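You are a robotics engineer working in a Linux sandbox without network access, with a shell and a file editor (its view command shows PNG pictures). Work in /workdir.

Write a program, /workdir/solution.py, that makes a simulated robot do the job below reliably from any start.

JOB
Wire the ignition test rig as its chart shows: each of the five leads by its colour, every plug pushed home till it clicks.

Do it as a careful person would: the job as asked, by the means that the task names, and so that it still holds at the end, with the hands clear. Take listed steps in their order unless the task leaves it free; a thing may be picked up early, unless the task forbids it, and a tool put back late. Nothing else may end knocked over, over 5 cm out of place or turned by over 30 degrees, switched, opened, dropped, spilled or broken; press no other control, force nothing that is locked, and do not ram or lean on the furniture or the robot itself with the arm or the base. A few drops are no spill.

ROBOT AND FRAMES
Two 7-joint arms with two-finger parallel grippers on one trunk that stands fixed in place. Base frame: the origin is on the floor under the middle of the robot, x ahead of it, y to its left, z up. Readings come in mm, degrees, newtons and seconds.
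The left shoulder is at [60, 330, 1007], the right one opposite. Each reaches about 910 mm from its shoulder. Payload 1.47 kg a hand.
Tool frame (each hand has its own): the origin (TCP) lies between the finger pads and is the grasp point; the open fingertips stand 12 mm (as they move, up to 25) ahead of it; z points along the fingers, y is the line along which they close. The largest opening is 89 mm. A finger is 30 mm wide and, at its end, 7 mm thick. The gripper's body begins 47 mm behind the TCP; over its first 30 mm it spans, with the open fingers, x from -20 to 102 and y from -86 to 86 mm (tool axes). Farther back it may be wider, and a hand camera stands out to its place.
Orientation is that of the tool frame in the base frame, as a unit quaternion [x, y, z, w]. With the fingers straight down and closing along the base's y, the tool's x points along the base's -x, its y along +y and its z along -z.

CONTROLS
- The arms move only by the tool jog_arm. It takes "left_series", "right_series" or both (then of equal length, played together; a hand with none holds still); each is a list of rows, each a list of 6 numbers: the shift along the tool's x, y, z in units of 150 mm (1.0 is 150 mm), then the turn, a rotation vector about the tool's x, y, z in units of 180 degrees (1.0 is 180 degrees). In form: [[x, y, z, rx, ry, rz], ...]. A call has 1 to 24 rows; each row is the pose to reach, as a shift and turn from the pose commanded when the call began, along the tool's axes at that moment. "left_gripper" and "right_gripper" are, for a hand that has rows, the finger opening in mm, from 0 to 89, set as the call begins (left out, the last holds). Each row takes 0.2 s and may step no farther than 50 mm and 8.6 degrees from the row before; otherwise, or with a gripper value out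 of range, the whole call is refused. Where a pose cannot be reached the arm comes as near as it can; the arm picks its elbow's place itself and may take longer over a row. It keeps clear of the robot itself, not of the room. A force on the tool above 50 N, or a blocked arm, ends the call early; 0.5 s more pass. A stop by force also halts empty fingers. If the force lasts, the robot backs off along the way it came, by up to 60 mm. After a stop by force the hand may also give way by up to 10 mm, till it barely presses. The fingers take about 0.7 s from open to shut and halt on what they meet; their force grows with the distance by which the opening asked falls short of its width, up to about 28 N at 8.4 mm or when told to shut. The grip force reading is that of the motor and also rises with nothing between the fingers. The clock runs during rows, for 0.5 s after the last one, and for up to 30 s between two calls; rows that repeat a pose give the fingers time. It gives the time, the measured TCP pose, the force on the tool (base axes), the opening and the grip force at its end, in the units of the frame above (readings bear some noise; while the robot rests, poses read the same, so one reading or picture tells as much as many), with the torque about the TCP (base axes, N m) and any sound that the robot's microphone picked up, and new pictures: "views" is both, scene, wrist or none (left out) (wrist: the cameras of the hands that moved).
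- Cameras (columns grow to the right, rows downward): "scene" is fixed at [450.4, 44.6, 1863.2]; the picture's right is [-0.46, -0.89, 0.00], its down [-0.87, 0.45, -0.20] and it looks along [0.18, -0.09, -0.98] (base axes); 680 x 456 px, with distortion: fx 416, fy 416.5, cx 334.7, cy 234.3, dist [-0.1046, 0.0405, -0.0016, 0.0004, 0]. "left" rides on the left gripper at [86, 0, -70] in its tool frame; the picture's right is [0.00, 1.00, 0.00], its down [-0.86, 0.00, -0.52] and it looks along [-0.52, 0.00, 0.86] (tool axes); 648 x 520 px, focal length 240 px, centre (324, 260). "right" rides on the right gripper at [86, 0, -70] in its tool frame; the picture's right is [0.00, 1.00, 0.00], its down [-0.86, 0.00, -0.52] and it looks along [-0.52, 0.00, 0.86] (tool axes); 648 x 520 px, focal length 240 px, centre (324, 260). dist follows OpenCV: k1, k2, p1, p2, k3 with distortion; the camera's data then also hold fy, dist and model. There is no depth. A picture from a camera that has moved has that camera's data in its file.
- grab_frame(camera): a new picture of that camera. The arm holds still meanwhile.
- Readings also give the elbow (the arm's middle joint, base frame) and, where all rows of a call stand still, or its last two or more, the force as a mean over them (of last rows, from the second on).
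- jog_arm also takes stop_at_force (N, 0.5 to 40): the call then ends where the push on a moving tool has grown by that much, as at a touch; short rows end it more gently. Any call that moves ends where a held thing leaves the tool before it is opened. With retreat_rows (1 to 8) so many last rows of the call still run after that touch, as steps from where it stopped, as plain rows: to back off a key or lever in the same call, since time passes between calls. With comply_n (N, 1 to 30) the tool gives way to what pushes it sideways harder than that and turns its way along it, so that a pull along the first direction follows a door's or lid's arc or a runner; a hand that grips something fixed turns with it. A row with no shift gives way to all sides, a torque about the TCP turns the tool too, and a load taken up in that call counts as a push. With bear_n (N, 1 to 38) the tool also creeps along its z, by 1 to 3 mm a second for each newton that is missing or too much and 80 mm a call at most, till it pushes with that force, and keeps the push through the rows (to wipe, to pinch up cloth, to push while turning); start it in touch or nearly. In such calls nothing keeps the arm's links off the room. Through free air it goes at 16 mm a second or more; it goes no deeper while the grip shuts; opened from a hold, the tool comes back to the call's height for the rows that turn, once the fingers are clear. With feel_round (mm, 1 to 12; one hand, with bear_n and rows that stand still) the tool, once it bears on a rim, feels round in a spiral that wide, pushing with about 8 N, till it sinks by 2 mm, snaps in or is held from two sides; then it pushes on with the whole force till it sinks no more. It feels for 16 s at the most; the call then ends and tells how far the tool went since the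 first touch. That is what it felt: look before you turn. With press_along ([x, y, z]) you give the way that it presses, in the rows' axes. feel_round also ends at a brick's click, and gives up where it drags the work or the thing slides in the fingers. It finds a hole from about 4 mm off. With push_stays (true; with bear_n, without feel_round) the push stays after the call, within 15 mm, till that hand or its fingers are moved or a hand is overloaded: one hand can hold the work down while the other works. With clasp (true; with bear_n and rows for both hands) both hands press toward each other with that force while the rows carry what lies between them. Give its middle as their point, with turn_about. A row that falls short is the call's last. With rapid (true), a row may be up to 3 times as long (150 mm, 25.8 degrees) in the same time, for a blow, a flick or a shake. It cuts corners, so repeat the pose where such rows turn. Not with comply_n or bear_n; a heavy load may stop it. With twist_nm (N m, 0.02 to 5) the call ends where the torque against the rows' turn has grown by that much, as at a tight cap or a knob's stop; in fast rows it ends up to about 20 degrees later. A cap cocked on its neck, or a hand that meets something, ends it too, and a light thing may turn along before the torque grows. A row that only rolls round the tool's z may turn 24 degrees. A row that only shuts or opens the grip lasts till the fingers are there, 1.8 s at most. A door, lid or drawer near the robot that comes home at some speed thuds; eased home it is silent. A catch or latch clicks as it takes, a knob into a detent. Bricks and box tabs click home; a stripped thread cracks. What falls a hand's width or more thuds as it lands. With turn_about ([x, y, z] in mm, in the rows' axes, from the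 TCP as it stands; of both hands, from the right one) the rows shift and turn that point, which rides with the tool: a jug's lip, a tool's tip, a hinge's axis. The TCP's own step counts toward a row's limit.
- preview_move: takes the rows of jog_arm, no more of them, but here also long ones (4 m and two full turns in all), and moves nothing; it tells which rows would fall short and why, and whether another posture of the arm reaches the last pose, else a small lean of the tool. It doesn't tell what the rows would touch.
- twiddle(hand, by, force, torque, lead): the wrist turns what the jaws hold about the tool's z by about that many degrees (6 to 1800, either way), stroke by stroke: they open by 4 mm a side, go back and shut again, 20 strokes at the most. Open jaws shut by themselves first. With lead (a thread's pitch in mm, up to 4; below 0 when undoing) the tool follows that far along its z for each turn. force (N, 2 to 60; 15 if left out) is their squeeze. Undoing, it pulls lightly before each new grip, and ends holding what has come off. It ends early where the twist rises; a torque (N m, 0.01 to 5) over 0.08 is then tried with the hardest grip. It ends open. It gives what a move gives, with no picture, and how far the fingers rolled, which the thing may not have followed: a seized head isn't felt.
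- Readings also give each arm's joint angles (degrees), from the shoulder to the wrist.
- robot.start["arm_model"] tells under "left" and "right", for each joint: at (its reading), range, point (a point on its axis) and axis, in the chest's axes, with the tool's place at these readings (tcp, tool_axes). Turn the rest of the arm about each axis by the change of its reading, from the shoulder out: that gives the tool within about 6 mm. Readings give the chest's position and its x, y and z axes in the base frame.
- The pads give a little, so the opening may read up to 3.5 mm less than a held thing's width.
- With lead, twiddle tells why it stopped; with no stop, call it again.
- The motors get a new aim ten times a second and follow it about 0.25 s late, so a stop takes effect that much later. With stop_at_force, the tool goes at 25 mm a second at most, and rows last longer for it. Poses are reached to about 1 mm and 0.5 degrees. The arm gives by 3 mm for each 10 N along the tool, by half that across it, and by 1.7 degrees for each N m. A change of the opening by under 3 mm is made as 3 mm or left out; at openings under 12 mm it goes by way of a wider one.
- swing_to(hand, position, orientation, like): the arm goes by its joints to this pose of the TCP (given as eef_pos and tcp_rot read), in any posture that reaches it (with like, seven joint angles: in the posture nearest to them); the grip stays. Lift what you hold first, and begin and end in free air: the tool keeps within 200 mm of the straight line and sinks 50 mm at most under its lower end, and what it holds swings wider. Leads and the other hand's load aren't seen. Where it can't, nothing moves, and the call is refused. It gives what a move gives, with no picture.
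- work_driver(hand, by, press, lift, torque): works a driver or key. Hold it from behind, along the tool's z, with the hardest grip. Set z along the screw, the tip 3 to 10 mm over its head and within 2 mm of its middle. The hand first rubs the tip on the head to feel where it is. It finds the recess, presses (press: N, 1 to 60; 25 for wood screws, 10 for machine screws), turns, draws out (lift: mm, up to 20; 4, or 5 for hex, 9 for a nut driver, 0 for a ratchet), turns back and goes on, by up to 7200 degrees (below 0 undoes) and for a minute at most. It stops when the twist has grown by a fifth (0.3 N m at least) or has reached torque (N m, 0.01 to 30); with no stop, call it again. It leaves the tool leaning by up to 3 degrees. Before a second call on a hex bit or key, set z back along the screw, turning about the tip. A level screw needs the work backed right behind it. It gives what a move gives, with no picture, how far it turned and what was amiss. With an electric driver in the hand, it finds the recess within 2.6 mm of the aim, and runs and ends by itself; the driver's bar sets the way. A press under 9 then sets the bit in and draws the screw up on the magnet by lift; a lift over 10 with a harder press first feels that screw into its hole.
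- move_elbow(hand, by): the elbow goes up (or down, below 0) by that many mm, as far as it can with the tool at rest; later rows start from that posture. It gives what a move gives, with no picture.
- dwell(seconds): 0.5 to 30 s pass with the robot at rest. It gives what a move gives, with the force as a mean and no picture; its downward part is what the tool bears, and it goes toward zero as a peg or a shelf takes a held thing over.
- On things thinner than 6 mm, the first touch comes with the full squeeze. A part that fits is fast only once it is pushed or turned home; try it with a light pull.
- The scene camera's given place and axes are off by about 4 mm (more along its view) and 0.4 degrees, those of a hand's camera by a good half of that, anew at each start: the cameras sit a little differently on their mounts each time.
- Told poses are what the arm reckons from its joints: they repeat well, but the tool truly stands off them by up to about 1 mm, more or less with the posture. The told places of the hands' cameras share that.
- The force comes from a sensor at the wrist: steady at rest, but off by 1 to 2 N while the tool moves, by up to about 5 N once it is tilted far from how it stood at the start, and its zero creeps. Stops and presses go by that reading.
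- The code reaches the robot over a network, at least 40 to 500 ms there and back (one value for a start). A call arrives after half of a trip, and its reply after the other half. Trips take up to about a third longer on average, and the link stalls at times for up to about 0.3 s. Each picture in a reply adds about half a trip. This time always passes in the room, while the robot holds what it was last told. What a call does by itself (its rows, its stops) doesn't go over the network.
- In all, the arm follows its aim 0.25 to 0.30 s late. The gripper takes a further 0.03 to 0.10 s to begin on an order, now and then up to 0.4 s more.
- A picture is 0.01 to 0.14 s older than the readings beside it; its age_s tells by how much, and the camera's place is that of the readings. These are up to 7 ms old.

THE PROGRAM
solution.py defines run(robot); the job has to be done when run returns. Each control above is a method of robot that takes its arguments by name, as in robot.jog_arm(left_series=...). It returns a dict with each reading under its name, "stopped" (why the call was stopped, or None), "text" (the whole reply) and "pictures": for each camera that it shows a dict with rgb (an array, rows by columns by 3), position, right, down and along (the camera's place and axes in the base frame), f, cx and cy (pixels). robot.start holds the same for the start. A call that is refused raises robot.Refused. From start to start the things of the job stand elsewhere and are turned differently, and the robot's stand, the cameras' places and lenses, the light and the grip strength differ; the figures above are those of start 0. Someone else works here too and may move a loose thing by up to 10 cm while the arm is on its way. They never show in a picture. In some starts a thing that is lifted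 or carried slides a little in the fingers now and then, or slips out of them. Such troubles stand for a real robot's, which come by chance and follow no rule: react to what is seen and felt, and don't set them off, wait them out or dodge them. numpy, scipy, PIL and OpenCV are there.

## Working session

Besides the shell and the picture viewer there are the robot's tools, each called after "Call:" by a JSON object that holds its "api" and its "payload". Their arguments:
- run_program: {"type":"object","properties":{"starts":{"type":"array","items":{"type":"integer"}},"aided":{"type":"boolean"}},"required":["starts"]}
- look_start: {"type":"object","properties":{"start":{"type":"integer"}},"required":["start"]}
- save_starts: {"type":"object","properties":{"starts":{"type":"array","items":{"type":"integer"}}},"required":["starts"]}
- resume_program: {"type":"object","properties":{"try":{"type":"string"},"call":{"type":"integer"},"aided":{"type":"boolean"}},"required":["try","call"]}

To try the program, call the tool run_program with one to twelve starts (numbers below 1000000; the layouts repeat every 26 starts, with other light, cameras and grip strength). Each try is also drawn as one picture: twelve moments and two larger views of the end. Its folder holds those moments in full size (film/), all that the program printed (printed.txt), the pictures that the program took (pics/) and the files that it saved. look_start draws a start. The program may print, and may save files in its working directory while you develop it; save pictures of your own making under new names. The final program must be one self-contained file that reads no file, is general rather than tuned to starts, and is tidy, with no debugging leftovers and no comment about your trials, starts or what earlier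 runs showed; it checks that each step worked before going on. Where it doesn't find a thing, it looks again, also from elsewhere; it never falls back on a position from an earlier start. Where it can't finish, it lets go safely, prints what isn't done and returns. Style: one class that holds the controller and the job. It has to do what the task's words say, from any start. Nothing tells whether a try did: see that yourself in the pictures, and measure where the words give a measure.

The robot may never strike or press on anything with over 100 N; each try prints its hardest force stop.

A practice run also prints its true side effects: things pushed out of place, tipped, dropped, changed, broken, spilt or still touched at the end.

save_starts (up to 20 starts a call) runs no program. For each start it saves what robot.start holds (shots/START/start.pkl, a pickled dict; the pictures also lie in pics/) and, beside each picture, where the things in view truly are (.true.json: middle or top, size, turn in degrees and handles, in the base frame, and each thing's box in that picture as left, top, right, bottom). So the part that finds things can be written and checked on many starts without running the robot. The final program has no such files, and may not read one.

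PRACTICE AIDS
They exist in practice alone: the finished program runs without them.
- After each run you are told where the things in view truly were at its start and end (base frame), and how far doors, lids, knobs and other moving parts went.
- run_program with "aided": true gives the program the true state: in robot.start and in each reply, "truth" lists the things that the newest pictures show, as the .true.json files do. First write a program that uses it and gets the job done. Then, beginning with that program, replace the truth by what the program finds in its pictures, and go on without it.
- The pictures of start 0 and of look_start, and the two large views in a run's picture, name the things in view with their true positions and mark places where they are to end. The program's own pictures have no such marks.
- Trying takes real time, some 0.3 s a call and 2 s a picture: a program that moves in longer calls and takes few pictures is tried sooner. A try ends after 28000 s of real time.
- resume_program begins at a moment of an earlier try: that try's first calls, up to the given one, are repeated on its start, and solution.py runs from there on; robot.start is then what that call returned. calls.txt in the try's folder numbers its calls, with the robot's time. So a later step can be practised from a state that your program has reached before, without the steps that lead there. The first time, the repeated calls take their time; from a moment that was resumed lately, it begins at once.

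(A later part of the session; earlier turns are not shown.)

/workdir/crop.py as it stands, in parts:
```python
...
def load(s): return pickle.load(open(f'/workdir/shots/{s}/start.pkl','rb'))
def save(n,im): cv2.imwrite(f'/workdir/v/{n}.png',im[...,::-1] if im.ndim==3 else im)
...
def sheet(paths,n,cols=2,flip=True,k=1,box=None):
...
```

View /workdir/v/a.png

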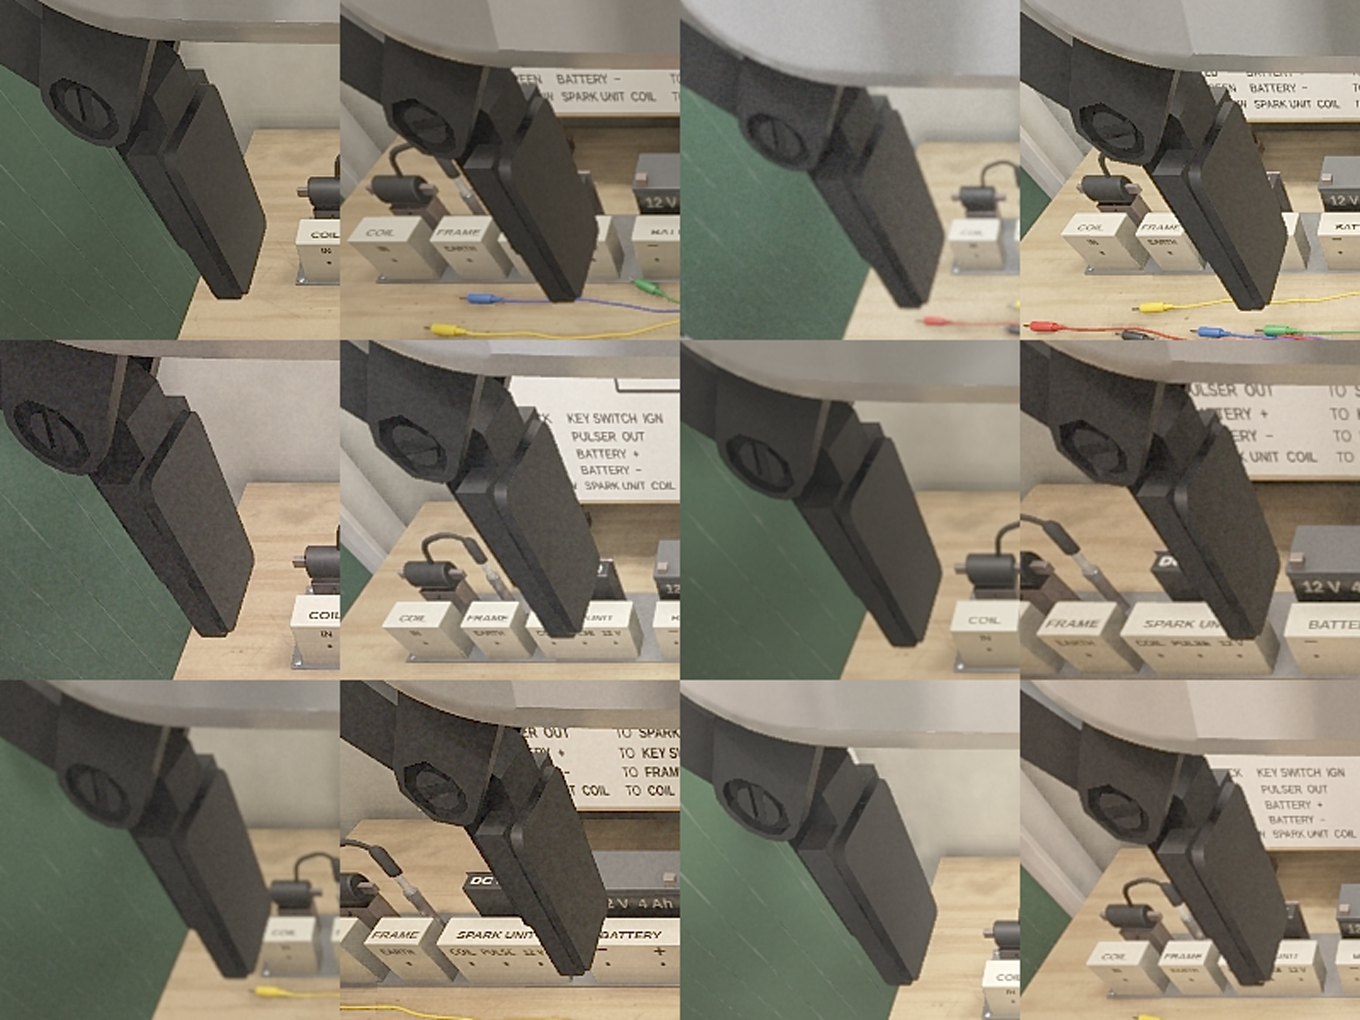

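```bash
cd /workdir; ls -la; cat crop.py; cat base.py; cat t5.py
```

```text
total 124
drwxr-xr-x  7 agent agent  4096 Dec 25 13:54 .
drwxr-xr-x 22 root  root   4096 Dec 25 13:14 ..
-rw-r--r--  1 agent agent  3353 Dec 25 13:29 ba0.py
-rw-r--r--  1 agent agent  2640 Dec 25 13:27 base.py
-rw-r--r--  1 agent agent  1646 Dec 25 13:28 crop.py
-rw-r--r--  1 agent agent 43649 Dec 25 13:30 layouts.pkl
-rw-r--r--  1 agent agent   777 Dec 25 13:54 m0.py
drwxr-xr-x  2 agent agent  4096 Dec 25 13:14 pics
-rw-r--r--  1 agent agent   636 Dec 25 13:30 reach.py
-rw-r--r--  1 agent agent  1538 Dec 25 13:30 rig0.py
drwxr-xr-x  7 agent agent  4096 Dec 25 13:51 runs
drwxr-xr-x 42 agent agent  4096 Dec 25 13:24 shots
-rw-r--r--  1 agent agent  5249 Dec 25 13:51 solution.py
drwxr-xr-x  3 agent agent  4096 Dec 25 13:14 start0
-rw-r--r--  1 agent agent  1325 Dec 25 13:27 t1.py
-rw-r--r--  1 agent agent  1622 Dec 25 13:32 t2.py
-rw-r--r--  1 agent agent  2019 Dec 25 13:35 t3.py
-rw-r--r--  1 agent agent  2658 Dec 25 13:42 t4.py
-rw-r--r--  1 agent agent  2609 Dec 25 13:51 t5.py
drwxr-xr-x  2 agent agent  4096 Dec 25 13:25 v
import sys,cv2,pickle,numpy as np
def load(s): return pickle.load(open(f'/workdir/shots/{s}/start.pkl','rb'))
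def save(n,im): cv2.imwrite(f'/workdir/v/{n}.png',im[...,::-1] if im.ndim==3 else im)
def up(im,k): return cv2.resize(im,None,fx=k,fy=k,interpolation=cv2.INTER_CUBIC)
def rd(p): return cv2.imread(p)[...,::-1]
def sheet(paths,n,cols=2,flip=True,k=1,box=None):
    ims=[]
    for p in paths:
        im=rd(p)
        if flip and 'scene' not in p: im=im[::-1,::-1]
        if box: im=im[box[1]:box[3],box[0]:box[2]]
        im=np.ascontiguousarray(up(im,k) if k!=1 else im)
        cv2.putText(im,p.split('/')[-1][:-4],(4,14),0,0.5,(255,255,0),1)
        ims.append(im)
    h=max(i.shape[0] for i in ims); w=max(i.shape[1] for i in ims)
    ims=[np.pad(i,((0,h-i.shape[0]),(0,w-i.shape[1]),(0,0))) for i in ims]
    while len(ims)%cols: ims.append(np.zeros_like(ims[0]))
    save(n,np.vstack([np.hstack(ims[i:i+cols]) for i in range(0,len(ims),cols)]))
def camR(p): return np.array([p['right'],p['down'],p['along']],float)
def proj(p,P):
    c=(np.asarray(P,float)-p['position'])@camR(p).T
    x=c[...,0]/c[...,2]; y=c[...,1]/c[...,2]
    if 'dist' in p:
        k1,k2,p1,p2,k3=p['dist']; r2=x*x+y*y; g=1+k1*r2+k2*r2**2+k3*r2**3
        x,y=x*g+2*p1*x*y+p2*(r2+2*x*x),y*g+p1*(r2+2*y*y)+2*p2*x*y
    return np.stack([p['f']*x+p['cx'],p.get('fy',p['f'])*y+p['cy']],-1)
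def warp(p,o,du,dv,w,h,interp=cv2.INTER_CUBIC):
    u,v=np.meshgrid(np.arange(w),np.arange(h))
    P=np.array(o,float)+u[...,None]*np.array(du,float)+v[...,None]*np.array(dv,float)
    m=proj(p,P).astype(np.float32)
    return cv2.remap(p['rgb'],m[...,0],m[...,1],interp)
import numpy as np, cv2, pickle
from scipy.spatial.transform import Rotation as Rot
DOWN=np.diag([-1.,1.,-1.])
def rot(axis,deg):
    a=np.asarray(axis,float); return Rot.from_rotvec(a/np.linalg.norm(a)*np.radians(deg)).as_matrix()
X,Y,Z=np.eye(3)
def ori(yaw=0,pitch=0,roll=0):
    return rot(Z,yaw)@rot(X,roll)@rot(Y,-pitch)@DOWN
class Bot:
    def __init__(s,robot):
        s.r=robot; s.last=robot.start; s.cmd={}; s.n=0; s.log=[]
        for h in('left','right'): s.cmd[h]=s.pose(h)
    def pose(s,h):
        return np.array(s.last[h+'_eef_pos'],float),Rot.from_quat(s.last[h+'_tcp_rot']).as_matrix()
    def rows(s,h,way,mm=40,deg=8):
        p0,R0=s.cmd[h]; p,R=p0,R0; out=[]
        for q,S in way:
            q=np.array(q,float)
            rv=Rot.from_matrix(R.T@S).as_rotvec()
            n=max(1,int(np.ceil(max(np.linalg.norm(q-p)/mm,np.degrees(np.linalg.norm(rv))/deg))))
            for i in range(1,n+1):
                out.append((p+(q-p)*i/n,R@Rot.from_rotvec(rv*i/n).as_matrix()))
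            p,R=q,S
        return out
    def move(s,ways,grip=None,mm=40,deg=8,views=None,quiet=False,**kw):
        rows={h:s.rows(h,w,mm,deg) for h,w in ways.items()}
        n=max(len(r) for r in rows.values())
        for h in rows: rows[h]+= [rows[h][-1]]*(n-len(rows[h]))
        for i in range(0,n,20):
            a=dict(kw)
            for h in rows:
                p0,R0=s.cmd[h]
                a[h+'_series']=[list(R0.T@(p-p0)/150)+list(Rot.from_matrix(R0.T@R).as_rotvec()/np.pi) for p,R in rows[h][i:i+20]]
                a[h+'_series']=[[float(v) for v in r] for r in a[h+'_series']]
                if grip is not None: a[h+'_gripper']=float(grip)
            if views and i+20>=n: a['views']=views
            s.last=s.r.jog_arm(**a)
            for h in rows: s.cmd[h]=rows[h][i:i+20][-1]
            if s.last['stopped'] or any(k in kw for k in('bear_n','comply_n')):
                for h in rows: s.cmd[h]=s.pose(h)
                break
        if not quiet:
            for h in rows:
                p,R=s.pose(h)
                print(f"t={s.last['clock']} {h} p={p} err={np.round(p-rows[h][-1][0],1)} rerr={np.round(np.degrees(Rot.from_matrix(R@rows[h][-1][1].T).as_rotvec()),1)} F={s.last[h+'_wrist_force']} T={s.last[h+'_torque']} open={s.last[h+'_opening']} g={s.last[h+'_grip_force']} q={s.last[h+'_joint angles']} stop={s.last['stopped']}")
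        s.keep(s.last)
        return s.last
    def keep(s,r):
        if r.get('pictures'):
            s.log.append(r)
    def grab(s,c):
        r=s.r.grab_frame(camera=c); s.keep(r); return r
    def dump(s):
        pickle.dump(s.log,open('log.pkl','wb'))
def extra(r):
    return [l[:200] for l in r['text'].split('\n') if not any(k in l for k in('eef_pos','tcp_rot','joint','elbow','chest','clock','opening','grip_force','wrist_force','torque:','mean force','as much as was asked'))]
def run(robot):
    b=Bot(robot)
    def mv(H,p,R,**k):
        r=b.move({H:[(p,R)]},**k); e=extra(r)
        if e: print('    ',e)
        return r
    try:
        # right camera looks at the left gripper
        b.move({'left':[([480,130,900],ori(90))],'right':[([480,-120,940],ori(90,45))]},grip=89)
        mv('left',[480,130,900],ori(90),grip=13); b.grab('right')
        mv('left',[480,130,900],ori(90),grip=26); b.grab('right')
        mv('left',[480,130,900],ori(180),grip=26); b.grab('right')
        mv('left',[480,130,900],ori(270),grip=26); b.grab('right')
        mv('left',[480,130,900],ori(270),grip=13); b.grab('right')
        mv('right',[450,-330,1000],ori(-10))
        # long turn: red right plug with the left hand
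        R=ori(270); g=np.array([611,-92+7,766.5])
        mv('left',g+[0,0,80],R,grip=26,views='wrist')
        mv('left',g,R); mv('left',g,R,grip=0); mv('left',g+[0,0,54],R)
        b.move({'left':[([600,-50,820],ori(180)),([590,0,820],ori(90)),([620,60,820],ori(0))]},views='both')
        mv('left',[620,60,767],ori(0),views='both')
        mv('left',[620,60,767],ori(0),grip=26)
        mv('left',[620,60,860],ori(0),views='both')
        # leaning pinch on the blue left plug
        R=ori(87,0,0); R=rot(Y,-20)@R
        print(R[:,2])
        c=np.array([689,170-7,746.5])
        mv('left',c-R[:,2]*100,R,grip=22,views='wrist')
        mv('left',c-R[:,2]*35,R)
        mv('left',c-R[:,2]*18,R,stop_at_force=2,mm=2,views='wrist')
        mv('left',b.cmd['left'][0],R,grip=0,views='wrist')
        p=b.cmd['left'][0]+[-50,20,1]
        mv('left',p,R,views='wrist')
        mv('left',p+[0,0,30],R,views='wrist')
        mv('left',p,R)
        mv('left',p,R,grip=24)
        mv('left',p+[0,0,90],ori(87),views='wrist')
        # cable grip on the black lead
        R=ori(92); c=np.array([548,290,765.5])
        mv('left',c+[0,0,60],R,grip=20,views='wrist')
        mv('left',c+[0,0,8],R)
        mv('left',c-[0,0,4],R,stop_at_force=2,mm=2)
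        mv('left',b.cmd['left'][0],R,grip=0,views='wrist')
        mv('left',c+[0,0,50],R,views='both')
        mv('left',c+[0,-60,50],R,views='wrist')
        mv('left',c+[0,-90,2],R)
        mv('left',c+[0,-90,2],R,grip=20)
        mv('left',c+[0,-90,80],R)
        b.move({'left':[([620,220,950],ori(10))],'right':[([620,-260,950],ori(-10))]},grip=0,views='both')
    finally:
        b.dump()
```

```bash
cd /workdir; cat ba0.py; cat reach.py; cat rig0.py; ls runs runs/*; cat shots/0/pics/*.true.json | head -150
```

```text
from crop import *
from scipy.optimize import least_squares
from scipy.spatial.transform import Rotation as Rot
from scipy import ndimage as ni
L=pickle.load(open('runs/003_start0/log.pkl','rb'))
def dots(rgb):
    g=np.log(rgb.astype(np.float32).mean(2)+8)
    out=[]
    best=None
    for s in (1.0,1.5,2.2,3.2):
        G=cv2.GaussianBlur(g,(0,0),s)
        xx=cv2.Sobel(G,-1,2,0,ksize=1);yy=cv2.Sobel(G,-1,0,2,ksize=1);xy=cv2.Sobel(G,-1,1,1,ksize=3)/4
        lam=((xx+yy)/2-np.sqrt(((xx-yy)/2)**2+xy**2))*s*s
        best=lam if best is None else np.maximum(best,lam)
    pk=(best==ni.maximum_filter(best,7))&(best>0.08)
    for v,u in zip(*np.nonzero(pk)):
        if 9<u<638 and 9<v<510:
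            w=rgb[v-7:v+8,u-7:u+8].astype(float).mean(2); bg=np.median(w)
            d=np.clip(bg-w-0.25*(bg-w.min()),0,None); lab,_=ni.label(d>0); 
            if lab[7,7]==0: continue
            d*=lab==lab[7,7]
            c=ni.center_of_mass(d); out.append((u+c[1]-7,v+c[0]-7))
    return np.array(out)
S=np.array([[722,y,775] for y in (273,177,102,61,19,-59,-125,-205,-298,-343)],float)
views=[(h,r['pictures'][h]) for i,r in enumerate(L) if i not in(7,8,9) for h in('left','right')]
D=[dots(p['rgb']) for h,p in views]
def adj(p,m):
    q=dict(p); R=camR(p); q['position']=p['position']+R.T@m[:3]
    R2=Rot.from_rotvec(np.radians(m[3:])).as_matrix()@R
    q['right'],q['down'],q['along']=R2; return q
M={'left':np.zeros(6),'right':np.zeros(6)}
for it,tol in enumerate((10,6,3,2)):
    obs=[]
    for k,(h,p) in enumerate(views):
        uv=proj(adj(p,M[h]),S)
        for j in range(10):
            d=np.linalg.norm(D[k]-uv[j],axis=1)
            if d.min()<tol: obs.append((k,j,D[k][d.argmin()]))
    def f(x):
        S=x[:30].reshape(10,3); M={'left':x[30:36],'right':x[36:42]}
        A=[adj(p,M[h]) for h,p in views]
        return np.r_[np.concatenate([proj(A[k],S[j])-uv for k,j,uv in obs])/0.3,x[30:]/np.tile([1.5,1.5,1.5,.25,.25,.25],2)]
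    r=least_squares(f,np.r_[S.ravel(),M['left'],M['right']],loss='soft_l1')
    S=r.x[:30].reshape(10,3); M={'left':r.x[30:36],'right':r.x[36:42]}
    print(len(obs),np.sqrt(np.mean(r.fun[:-12]**2))*.3)
print(S.round(1),M)
print(np.diff(S[:,1]).round(1), (S[:,1]-S[:,1].mean()).round(1))
print(np.sqrt(np.diag(np.linalg.inv(r.jac.T@r.jac))).round(2))
res=r.fun[:-12].reshape(-1,2)*.3
for k in range(len(views)): print(k,views[k][0],[ (j,tuple(res[i].round(1))) for i,(kk,j,_) in enumerate(obs) if kk==k])
np.set_printoptions(legacy='1.25')
ims=[]
for i,h in [(10,'left'),(10,'right'),(3,'left'),(2,'right')]:
    p=adj(L[i]['pictures'][h],M[h])
    im=warp(p,(S[:,0].mean(),350,830),(0,-.5,0),(0,0,-.5),1480,200).copy()
    for k in range(0,1480,20): cv2.line(im,(k,0),(k,6 if k%100 else 15),(255,255,255))
    for k in range(0,200,20): cv2.line(im,(0,k),(6 if k%100 else 15,k),(255,255,255))
    ims.append(im)
for h in ('left','right'):
    p=adj(L[0]['pictures'][h],M[h])
    im=warp(p,(800,350,742),(0,-.5,0),(-.5,0,0),1480,220).copy()
    for k in range(0,220,20): cv2.line(im,(0,k),(6 if k%100 else 15,k),(255,255,255))
    ims.append(im)
save('a',np.vstack(ims))
for i in (0,3,10):
  for h in('left','right'):
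    r=L[i]; R=Rot.from_quat(r[h+'_tcp_rot']).as_matrix(); p=r['pictures'][h]
    print(h,(R.T@(p['position']-r[h+'_eef_pos'])).round(2),(camR(p)@R).round(4).tolist(), r[h+'_tcp_rot'])
from base import *
from crop import load
am=load(0)['arm_model']['left']
P=np.array(am['point']); print(np.linalg.norm(np.diff(np.vstack([P,am['tcp']]),axis=0),axis=1))
def margin(p,R,side=1):
    sh=np.array([60,330*side,1007.]); w=p-247*R[:,2]-sh
    a=w@R[:,2]; r=np.sqrt(w@w-a*a)
    return 648.8-np.hypot(a,r-76)
for xr in (725,675,625):
  print('rig x',xr)
  for pitch in (0,10,15,20,25,30):
    for roll in (0,-15,-30):
        R=ori(0,pitch,roll); row=[]
        for y in (400,300,200,100,0,-100,-200):
            row.append(margin(np.array([xr-17,y,778])-19*R[:,2],R))
        print(pitch,roll,np.round(row), R[:,2].round(2))
from crop import *
from scipy import ndimage as ni
import json
SP=np.cumsum([0,92,73,40,40,78,64,91,92,44.]); SP=SP[-1]/2-SP
def resp(rgb):
    g=np.log(rgb.astype(np.float32).mean(2)+8)
    best=None
    for s in (0.8,1.2,1.8):
        G=cv2.GaussianBlur(g,(0,0),s)
        xx=cv2.Sobel(G,-1,2,0,ksize=1);yy=cv2.Sobel(G,-1,0,2,ksize=1);xy=cv2.Sobel(G,-1,1,1,ksize=3)/4
        lam=((xx+yy)/2-np.sqrt(((xx-yy)/2)**2+xy**2))*s*s
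        best=lam if best is None else np.maximum(best,lam)
    return best
out={}
for s in range(26):
    best=(-1,)
    xs=np.arange(520,800,1.5); ys=np.arange(-520,520,1.5)
    acc=0
    for c in('left','right'):
        p=dict(load(s)['pictures'][c]); p['rgb']=np.clip(resp(p['rgb']),0,0.08)
        m=warp(p,(520,-520,778),(0,1.5,0),(1.5,0,0),len(ys),len(xs),cv2.INTER_LINEAR)
        acc=acc+ni.maximum_filter(m,(5,3))
    for yaw in np.arange(-10,10.1,.5):
        a=np.radians(yaw); t=0
        for d in SP: t=t+ni.shift(acc,(d*np.sin(a)/1.5,-d*np.cos(a)/1.5),order=0)
        i=np.unravel_index(t.argmax(),t.shape)
        if t.max()>best[0]: best=(t.max(),xs[i[0]],ys[i[1]],yaw)
    t={}
    for c in ('scene','left','right'):
        for th in json.load(open(f'shots/{s}/pics/000_{c}.true.json'))['things']:
            if 'plug' in th['name']: t[(th['name'],tuple(th['centre']))]=th
    out[s]=(best[1:],list(t.values()))
    print(s,np.round(best,2),' '.join(f"{k[0][:3]}({k[1][0]-best[1]:.0f},{k[1][1]-best[2]:.0f},{v['yaw']:.0f})" for k,v in t.items()))
pickle.dump(out,open('layouts.pkl','wb'))
runs:
003_start0
004_start0
005_start0
006_start0
007_start0

runs/003_start0:
calls.txt
film
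film.png
log.pkl
pics
printed.txt
solution.py

runs/004_start0:
calls.txt
film
film.png
log.pkl
pics
printed.txt
solution.py

runs/005_start0:
calls.txt
film
film.png
log.pkl
pics
printed.txt
solution.py

runs/006_start0:
calls.txt
film
film.png
log.pkl
pics
printed.txt
solution.py

runs/007_start0:
calls.txt
film
film.png
log.pkl
pics
printed.txt
solution.py
{"time_s": 0.0, "things": [{"name": "black lead", "centre": [558.0, 85.0, 742.0], "corners": [[547.0, 334.0, 746.0], [567.0, -164.0, 746.0], [567.0, -164.0, 746.0], [547.0, 334.0, 746.0]], "top_z": 746.0, "box": [148, 242, 416, 254]}, {"name": "black plug", "centre": [546.0, 359.0, 746.0], "size": [13.0, 13.0, 54.0], "yaw": 2.0, "tilt": 90, "foot_top_z": [740.0, 753.0], "box": [415, 239, 445, 246]}, {"name": "black plug", "centre": [568.0, -189.0, 746.0], "size": [13.0, 13.0, 54.0], "yaw": -178.0, "tilt": 90, "foot_top_z": [740.0, 753.0], "box": [121, 250, 149, 257]}, {"name": "blue lead", "centre": [679.0, -78.0, 742.0], "corners": [[668.0, -301.0, 746.0], [668.0, -301.0, 746.0], [688.0, 145.0, 746.0], [688.0, 145.0, 746.0]], "top_z": 746.0, "box": [101, 294, 314, 303]}, {"name": "blue plug", "centre": [689.0, 170.0, 746.0], "size": [13.0, 13.0, 54.0], "yaw": -3.0, "tilt": 90, "foot_top_z": [740.0, 753.0], "box": [314, 299, 339, 306]}, {"name": "blue plug", "centre": [667.0, -326.0, 746.0], "size": [13.0, 13.0, 54.0], "yaw": 177.0, "tilt": 90, "foot_top_z": [740.0, 753.0], "box": [75, 292, 102, 298]}, {"name": "red lead", "centre": [612.0, 133.0, 742.0], "corners": [[611.0, 334.0, 746.0], [611.0, -67.0, 746.0], [611.0, -67.0, 746.0], [611.0, 334.0, 746.0]], "top_z": 746.0, "box": [207, 267, 409, 275]}, {"name": "red plug", "centre": [611.0, 359.0, 746.0], "size": [13.0, 13.0, 54.0], "yaw": 0.0, "tilt": 90, "foot_top_z":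 [740.0, 753.0], "box": [409, 269, 437, 275]}, {"name": "red plug", "centre": [611.0, -92.0, 746.0], "size": [13.0, 13.0, 54.0], "yaw": 180.0, "tilt": 90, "foot_top_z": [740.0, 753.0], "box": [179, 269, 207, 276]}, {"name": "green lead", "centre": [634.0, -244.0, 743.0], "corners": [[612.0, -442.0, 746.0], [612.0, -442.0, 746.0], [697.0, -56.0, 747.0], [697.0, -56.0, 747.0]], "top_z": 747.0, "box": [16, 270, 221, 306]}, {"name": "green plug", "centre": [709.0, -34.0, 746.0], "size": [13.0, 13.0, 54.0], "yaw": 74.0, "tilt": 90, "foot_top_z": [740.0, 753.0], "box": [220, 304, 244, 315]}, {"name": "green plug", "centre": [610.0, -467.0, 746.0], "size": [13.0, 13.0, 54.0], "yaw": 176.0, "tilt": 90, "foot_top_z": [740.0, 753.0], "box": [0, 269, 16, 276]}, {"name": "yellow lead", "centre": [643.0, 2.0, 743.0], "corners": [[637.0, 171.0, 746.0], [666.0, -165.0, 746.0], [666.0, -165.0, 746.0], [637.0, 171.0, 746.0]], "top_z": 746.0, "box": [166, 278, 326, 295]}, {"name": "yellow plug", "centre": [641.0, 195.0, 746.0], "size": [13.0, 13.0, 54.0], "yaw": -7.0, "tilt": 90, "foot_top_z": [740.0, 753.0], "box": [326, 281, 352, 288]}, {"name": "yellow plug", "centre": [669.0, -190.0, 746.0], "size": [13.0, 13.0, 54.0], "yaw": -175.0, "tilt": 90, "foot_top_z": [740.0, 753.0], "box": [142, 292, 166, 299]}]}{"time_s": 0.0, "things": [{"name": "black lead", "centre": [558.0, 85.0, 742.0], "corners": [[547.0, 334.0, 746.0], [567.0, -164.0, 746.0], [567.0, -164.0, 746.0], [547.0, 334.0, 746.0]], "top_z": 746.0, "box": [330, 243, 602, 256]}, {"name": "black plug", "centre": [546.0, 359.0, 746.0], "size": [13.0, 13.0, 54.0], "yaw": 2.0, "tilt": 90, "foot_top_z": [740.0, 753.0], "box": [600, 240, 632, 248]}, {"name": "black plug", "centre": [568.0, -189.0, 746.0], "size": [13.0, 13.0, 54.0], "yaw":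 -178.0, "tilt": 90, "foot_top_z": [740.0, 753.0], "box": [301, 252, 330, 259]}, {"name": "blue lead", "centre": [679.0, -78.0, 742.0], "corners": [[668.0, -301.0, 746.0], [668.0, -301.0, 746.0], [688.0, 145.0, 746.0], [688.0, 145.0, 746.0]], "top_z": 746.0, "box": [263, 296, 473, 305]}, {"name": "blue plug", "centre": [689.0, 170.0, 746.0], "size": [13.0, 13.0, 54.0], "yaw": -3.0, "tilt": 90, "foot_top_z": [740.0, 753.0], "box": [472, 301, 498, 307]}, {"name": "blue plug", "centre": [667.0, -326.0, 746.0], "size": [13.0, 13.0, 54.0], "yaw": 177.0, "tilt": 90, "foot_top_z": [740.0, 753.0], "box": [238, 294, 264, 300]}, {"name": "red lead", "centre": [612.0, 133.0, 742.0], "corners": [[611.0, 334.0, 746.0], [611.0, -67.0, 746.0], [611.0, -67.0, 746.0], [611.0, 334.0, 746.0]], "top_z": 746.0, "box": [379, 269, 583, 276]}, {"name": "red plug", "centre": [611.0, 359.0, 746.0], "size": [13.0, 13.0, 54.0], "yaw": 0.0, "tilt": 90, "foot_top_z": [740.0, 753.0], "box": [581, 270, 610, 277]}, {"name": "red plug", "centre": [611.0, -92.0, 746.0], "size": [13.0, 13.0, 54.0], "yaw": 180.0, "tilt": 90, "foot_top_z": [740.0, 753.0], "box": [351, 271, 379, 278]}, {"name": "green lead", "centre": [634.0, -244.0, 743.0], "corners": [[612.0, -442.0, 746.0], [612.0, -442.0, 746.0], [697.0, -56.0, 747.0], [697.0, -56.0, 747.0]], "top_z": 747.0, "box": [188, 272, 379, 307]}, {"name": "green plug", "centre": [709.0, -34.0, 746.0], "size": [13.0, 13.0, 54.0], "yaw": 74.0, "tilt": 90, "foot_top_z": [740.0, 753.0], "box": [377, 306, 398, 316]}, {"name": "green plug", "centre": [610.0, -467.0, 746.0], "size": [13.0, 13.0, 54.0], "yaw": 176.0, "tilt": 90, "foot_top_z": [740.0, 753.0], "box": [160, 271, 189, 278]}, {"name": "yellow lead", "centre": [643.0, 2.0, 743.0], "corners": [[637.0, 171.0, 746.0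], [666.0, -165.0, 746.0], [666.0, -165.0, 746.0], [637.0, 171.0, 746.0]], "top_z": 746.0, "box": [329, 280, 494, 296]}, {"name": "yellow plug", "centre": [641.0, 195.0, 746.0], "size": [13.0, 13.0, 54.0], "yaw": -7.0, "tilt": 90, "foot_top_z": [740.0, 753.0], "box": [493, 282, 519, 290]}, {"name": "yellow plug", "centre": [669.0, -190.0, 746.0], "size": [13.0, 13.0, 54.0], "yaw": -175.0, "tilt": 90, "foot_top_z": [740.0, 753.0], "box": [303, 294, 329, 301]}]}{"time_s": 0.0, "things": [{"name": "black lead", "centre": [558.0, 85.0, 742.0], "corners": [[547.0, 334.0, 746.0], [567.0, -164.0, 746.0], [567.0, -164.0, 746.0], [547.0, 334.0, 746.0]], "top_z": 746.0, "box": [223, 242, 386, 335]}, {"name": "black plug", "centre": [546.0, 359.0, 746.0], "size": [13.0, 13.0, 54.0], "yaw": 2.0, "tilt": 90, "foot_top_z": [740.0, 753.0], "box": [206, 334, 225, 345]}, {"name": "black plug", "centre": [568.0, -189.0, 746.0], "size": [13.0, 13.0, 54.0], "yaw": -178.0, "tilt": 90, "foot_top_z": [740.0, 753.0], "box": [385, 233, 401, 243]}, {"name": "blue lead", "centre": [679.0, -78.0, 742.0], "corners": [[668.0, -301.0, 746.0], [668.0, -301.0, 746.0], [688.0, 145.0, 746.0], [688.0, 145.0, 746.0]], "top_z": 746.0, "box": [265, 189, 411, 256]}, {"name": "blue plug", "centre": [689.0, 170.0, 746.0], "size": [13.0, 13.0, 54.0], "yaw": -3.0, "tilt": 90, "foot_top_z": [740.0, 753.0], "box": [246, 254, 265, 264]}, {"name": "blue plug", "centre": [667.0, -326.0, 746.0], "size": [13.0, 13.0, 54.0], "yaw": 177.0, "tilt": 90, "foot_top_z": [740.0, 753.0], "box": [410, 181, 427, 190]}, {"name": "red lead", "centre": [612.0, 133.0, 742.0], "corners": [[611.0, 334.0, 746.0], [611.0, -67.0, 746.0], [611.0, -67.0, 746.0], [611.0, 334.0, 746.0]], "top_z": 746.0, "box": [214, 245, 346, 314]}, {"name": "red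 plug", "centre": [611.0, 359.0, 746.0], "size": [13.0, 13.0, 54.0], "yaw": 0.0, "tilt": 90, "foot_top_z": [740.0, 753.0], "box": [196, 311, 214, 323]}, {"name": "red plug", "centre": [611.0, -92.0, 746.0], "size": [13.0, 13.0, 54.0], "yaw": 180.0, "tilt": 90, "foot_top_z": [740.0, 753.0], "box": [345, 235, 363, 246]}, {"name": "green lead", "centre": [634.0, -244.0, 743.0], "corners": [[612.0, -442.0, 746.0], [612.0, -442.0, 746.0], [697.0, -56.0, 747.0], [697.0, -56.0, 747.0]], "top_z": 747.0, "box": [329, 183, 463, 220]}, {"name": "green plug", "centre": [709.0, -34.0, 746.0], "size": [13.0, 13.0, 54.0], "yaw": 74.0, "tilt": 90, "foot_top_z": [740.0, 753.0], "box": [309, 217, 329, 221]}, {"name": "green plug", "centre": [610.0, -467.0, 746.0], "size": [13.0, 13.0, 54.0], "yaw": 176.0, "tilt": 90, "foot_top_z": [740.0, 753.0], "box": [462, 177, 479, 185]}, {"name": "yellow lead", "centre": [643.0, 2.0, 743.0], "corners": [[637.0, 171.0, 746.0], [666.0, -165.0, 746.0], [666.0, -165.0, 746.0], [637.0, 171.0, 746.0]], "top_z": 746.0, "box": [265, 211, 368, 276]}, {"name": "yellow plug", "centre": [641.0, 195.0, 746.0], "size": [13.0, 13.0, 54.0], "yaw": -7.0, "tilt": 90, "foot_top_z": [740.0, 753.0], "box": [246, 275, 265, 283]}, {"name": "yellow plug", "centre": [669.0, -190.0, 746.0], "size": [13.0, 13.0, 54.0], "yaw": -175.0, "tilt": 90, "foot_top_z": [740.0, 753.0], "box": [367, 200, 384, 212]}]}
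```

View /workdir/start0/pics/000_scene.png

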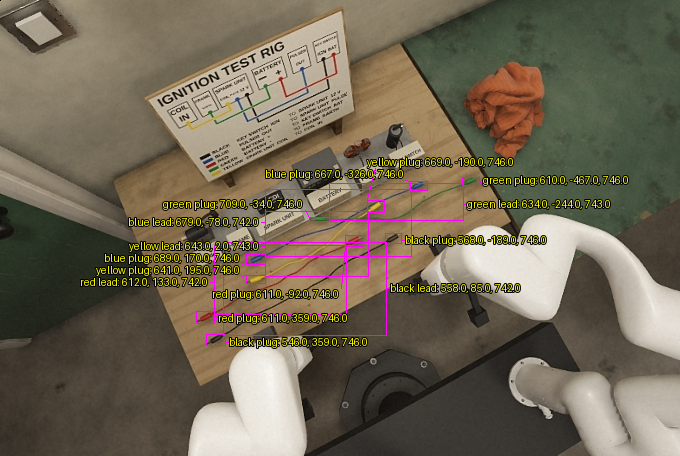

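```bash
cd /workdir; cat t1.py; ls runs/003_start0/pics | head -60; python -c "
from crop import *
import glob
sheet(sorted(glob.glob('runs/003_start0/pics/*left.png'))[:6],'a',cols=3)
"
```

```text
def run(robot):
    b=Bot(robot)
    try:
        r=b.move({'left':[([560,200,950],ori())],'right':[([560,-200,950],ori())]},views='wrist')
        print(r['text']); print(list(r.keys()))
        r=b.move({'left':[([620,200,830],ori())],'right':[([620,-200,830],ori())]},views='wrist')
        r=b.move({'left':[([650,200,790],ori(0,10))],'right':[([650,-200,790],ori(0,10))]},views='wrist')
        r=b.move({'left':[([650,100,790],ori(0,10))],'right':[([650,-300,790],ori(0,10))]},views='wrist')
        r=b.move({'left':[([650,280,790],ori(0,10))],'right':[([650,-60,790],ori(0,10))]},views='wrist')
        r=b.move({'left':[([611,359,850],ori(0,0))],'right':[([568,-189,850],ori(0,0))]},views='wrist')
        r=b.move({'left':[([611,359,780],ori(0,0))],'right':[([568,-189,780],ori(0,0))]},views='wrist')
        r=b.move({'left':[([611,359,780],ori(90,0))],'right':[([568,-189,780],ori(-90,0))]},grip=30,views='both')
        r=b.grab('left'); print(r['text'],list(r.keys()))
        r=robot.preview_move(left_series=[[0,2,0,0,0,0],[0,4,0,0,0,0]]); print(r)
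        r=b.move({'left':[([611,359,880],ori(90,0))],'right':[([568,-189,880],ori(-90,0))]},grip=13,views='wrist')
        r=b.move({'left':[([550,200,1000],ori(0,40))],'right':[([550,-200,1000],ori(0,40))]},grip=89,views='both')
    finally:
        b.dump()
000_left.json
000_left.png
000_right.json
000_right.png
000_scene.json
000_scene.png
001_left.json
001_left.png
001_right.json
001_right.png
002_left.json
002_left.png
002_right.json
002_right.png
003_left.json
003_left.png
003_right.json
003_right.png
005_left.json
005_left.png
005_right.json
005_right.png
006_left.json
006_left.png
006_right.json
006_right.png
007_left.json
007_left.png
007_right.json
007_right.png
009_left.json
009_left.png
009_right.json
009_right.png
010_left.json
010_left.png
010_right.json
010_right.png
010_scene.json
010_scene.png
011_left.json
011_left.png
013_left.json
013_left.png
013_right.json
013_right.png
014_left.json
014_left.png
014_right.json
014_right.png
014_scene.json
014_scene.png
```

View /workdir/v/a.png

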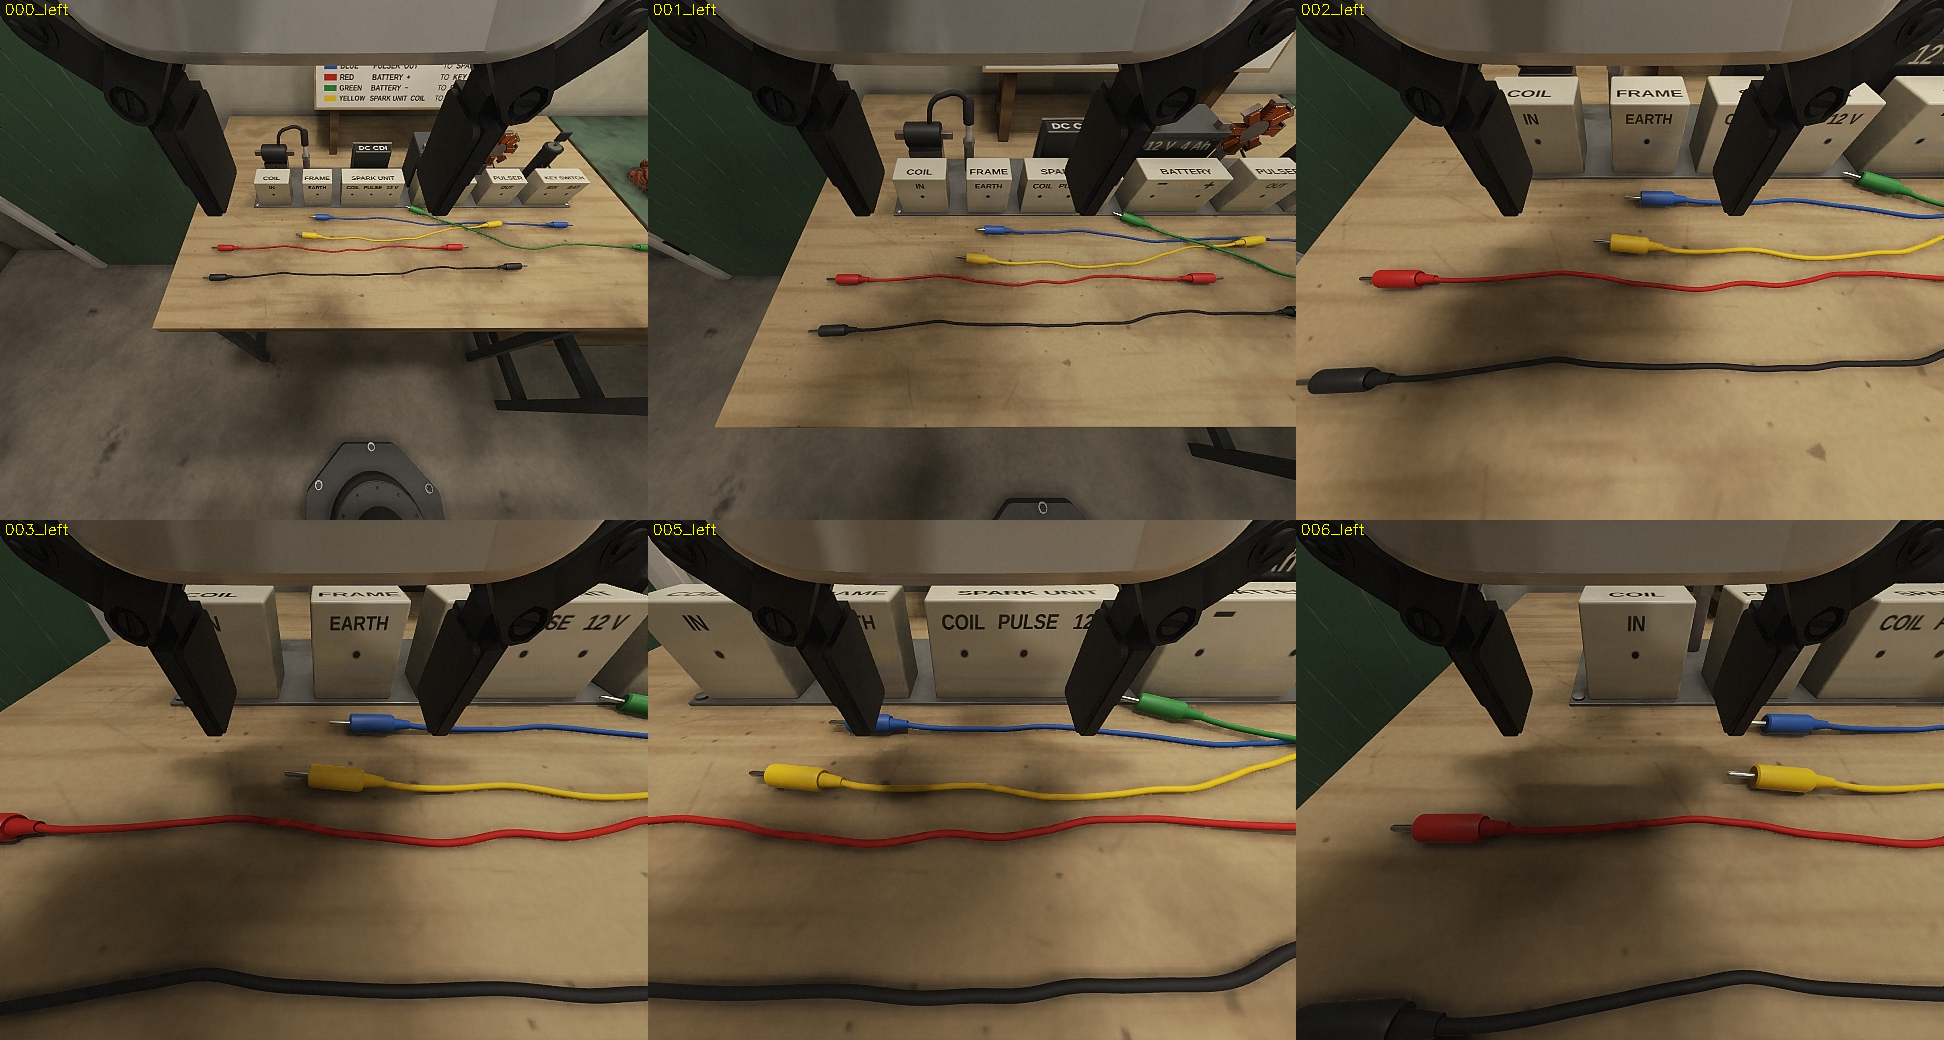

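```bash
cd /workdir; cat > lay.py <<'E'
from crop import *
import json
L=pickle.load(open('layouts.pkl','rb'))
SO=np.array([307,215,142,102,62,-16,-80,-171,-263,-307.])
COL={'red':(220,30,30),'green':(20,160,40),'blue':(40,80,230),'yellow':(230,200,0),'black':(0,0,0)}
ch=['yellow','green','yellow','blue','black','green','red','blue','black','red']
ims=[]
for s in range(26):
    (fx,cy,yaw),_=L[s]; fx=round((fx+2-25)/50)*50+25
    T={}
    for c in ('scene','left','right'):
        for th in json.load(open(f'shots/{s}/pics/000_{c}.true.json'))['things']: T[(th['name'],tuple(th['centre']))]=th
    k=.5
    im=np.full((170,520,3),235,np.uint8)
    def px(x,y): return (int(260-(y-cy)*k),int(25+(fx-x)*k))
    cv2.rectangle(im,px(fx,cy+342),px(fx+50,cy-329),(170,170,150),-1)
    for d,c in zip(SO,ch): cv2.circle(im,px(fx+6,cy+d),3,COL[c],-1)
    for (n,c),th in T.items():
        col=COL[n.split()[0]]
        if 'lead' in n:
            P=np.array(th['corners']); u=np.unique(P,axis=0); cv2.line(im,px(*u[0][:2]),px(*u[-1][:2]),col,1)
            for (n2,c2),t2 in T.items():
                if n2==n.split()[0]+' plug':
                    e=u[np.linalg.norm(u-c2,axis=1).argmin()]; d=np.array(c2)-e; d/=np.linalg.norm(d)
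                    c2=np.array(c2)
                    cv2.line(im,px(*(c2-17*d)[:2]),px(*(c2+13*d)[:2]),col,6); cv2.line(im,px(*c2[:2]),px(*(c2+27*d)[:2]),(90,90,90),2)
    cv2.line(im,px(fx-290,0),px(fx-260,0),(255,0,255),2)
    cv2.putText(im,f'{s}: {fx},{cy:.0f}',(3,165),0,.5,(0,0,0),1)
    cv2.rectangle(im,(0,0),(519,169),(0,0,0))
    ims.append(im)
ims+= [ims[0]*0]
save('a',np.vstack([np.hstack(ims[i:i+3]) for i in range(0,27,3)]))
E
python lay.py
```

```text
(no output)
```

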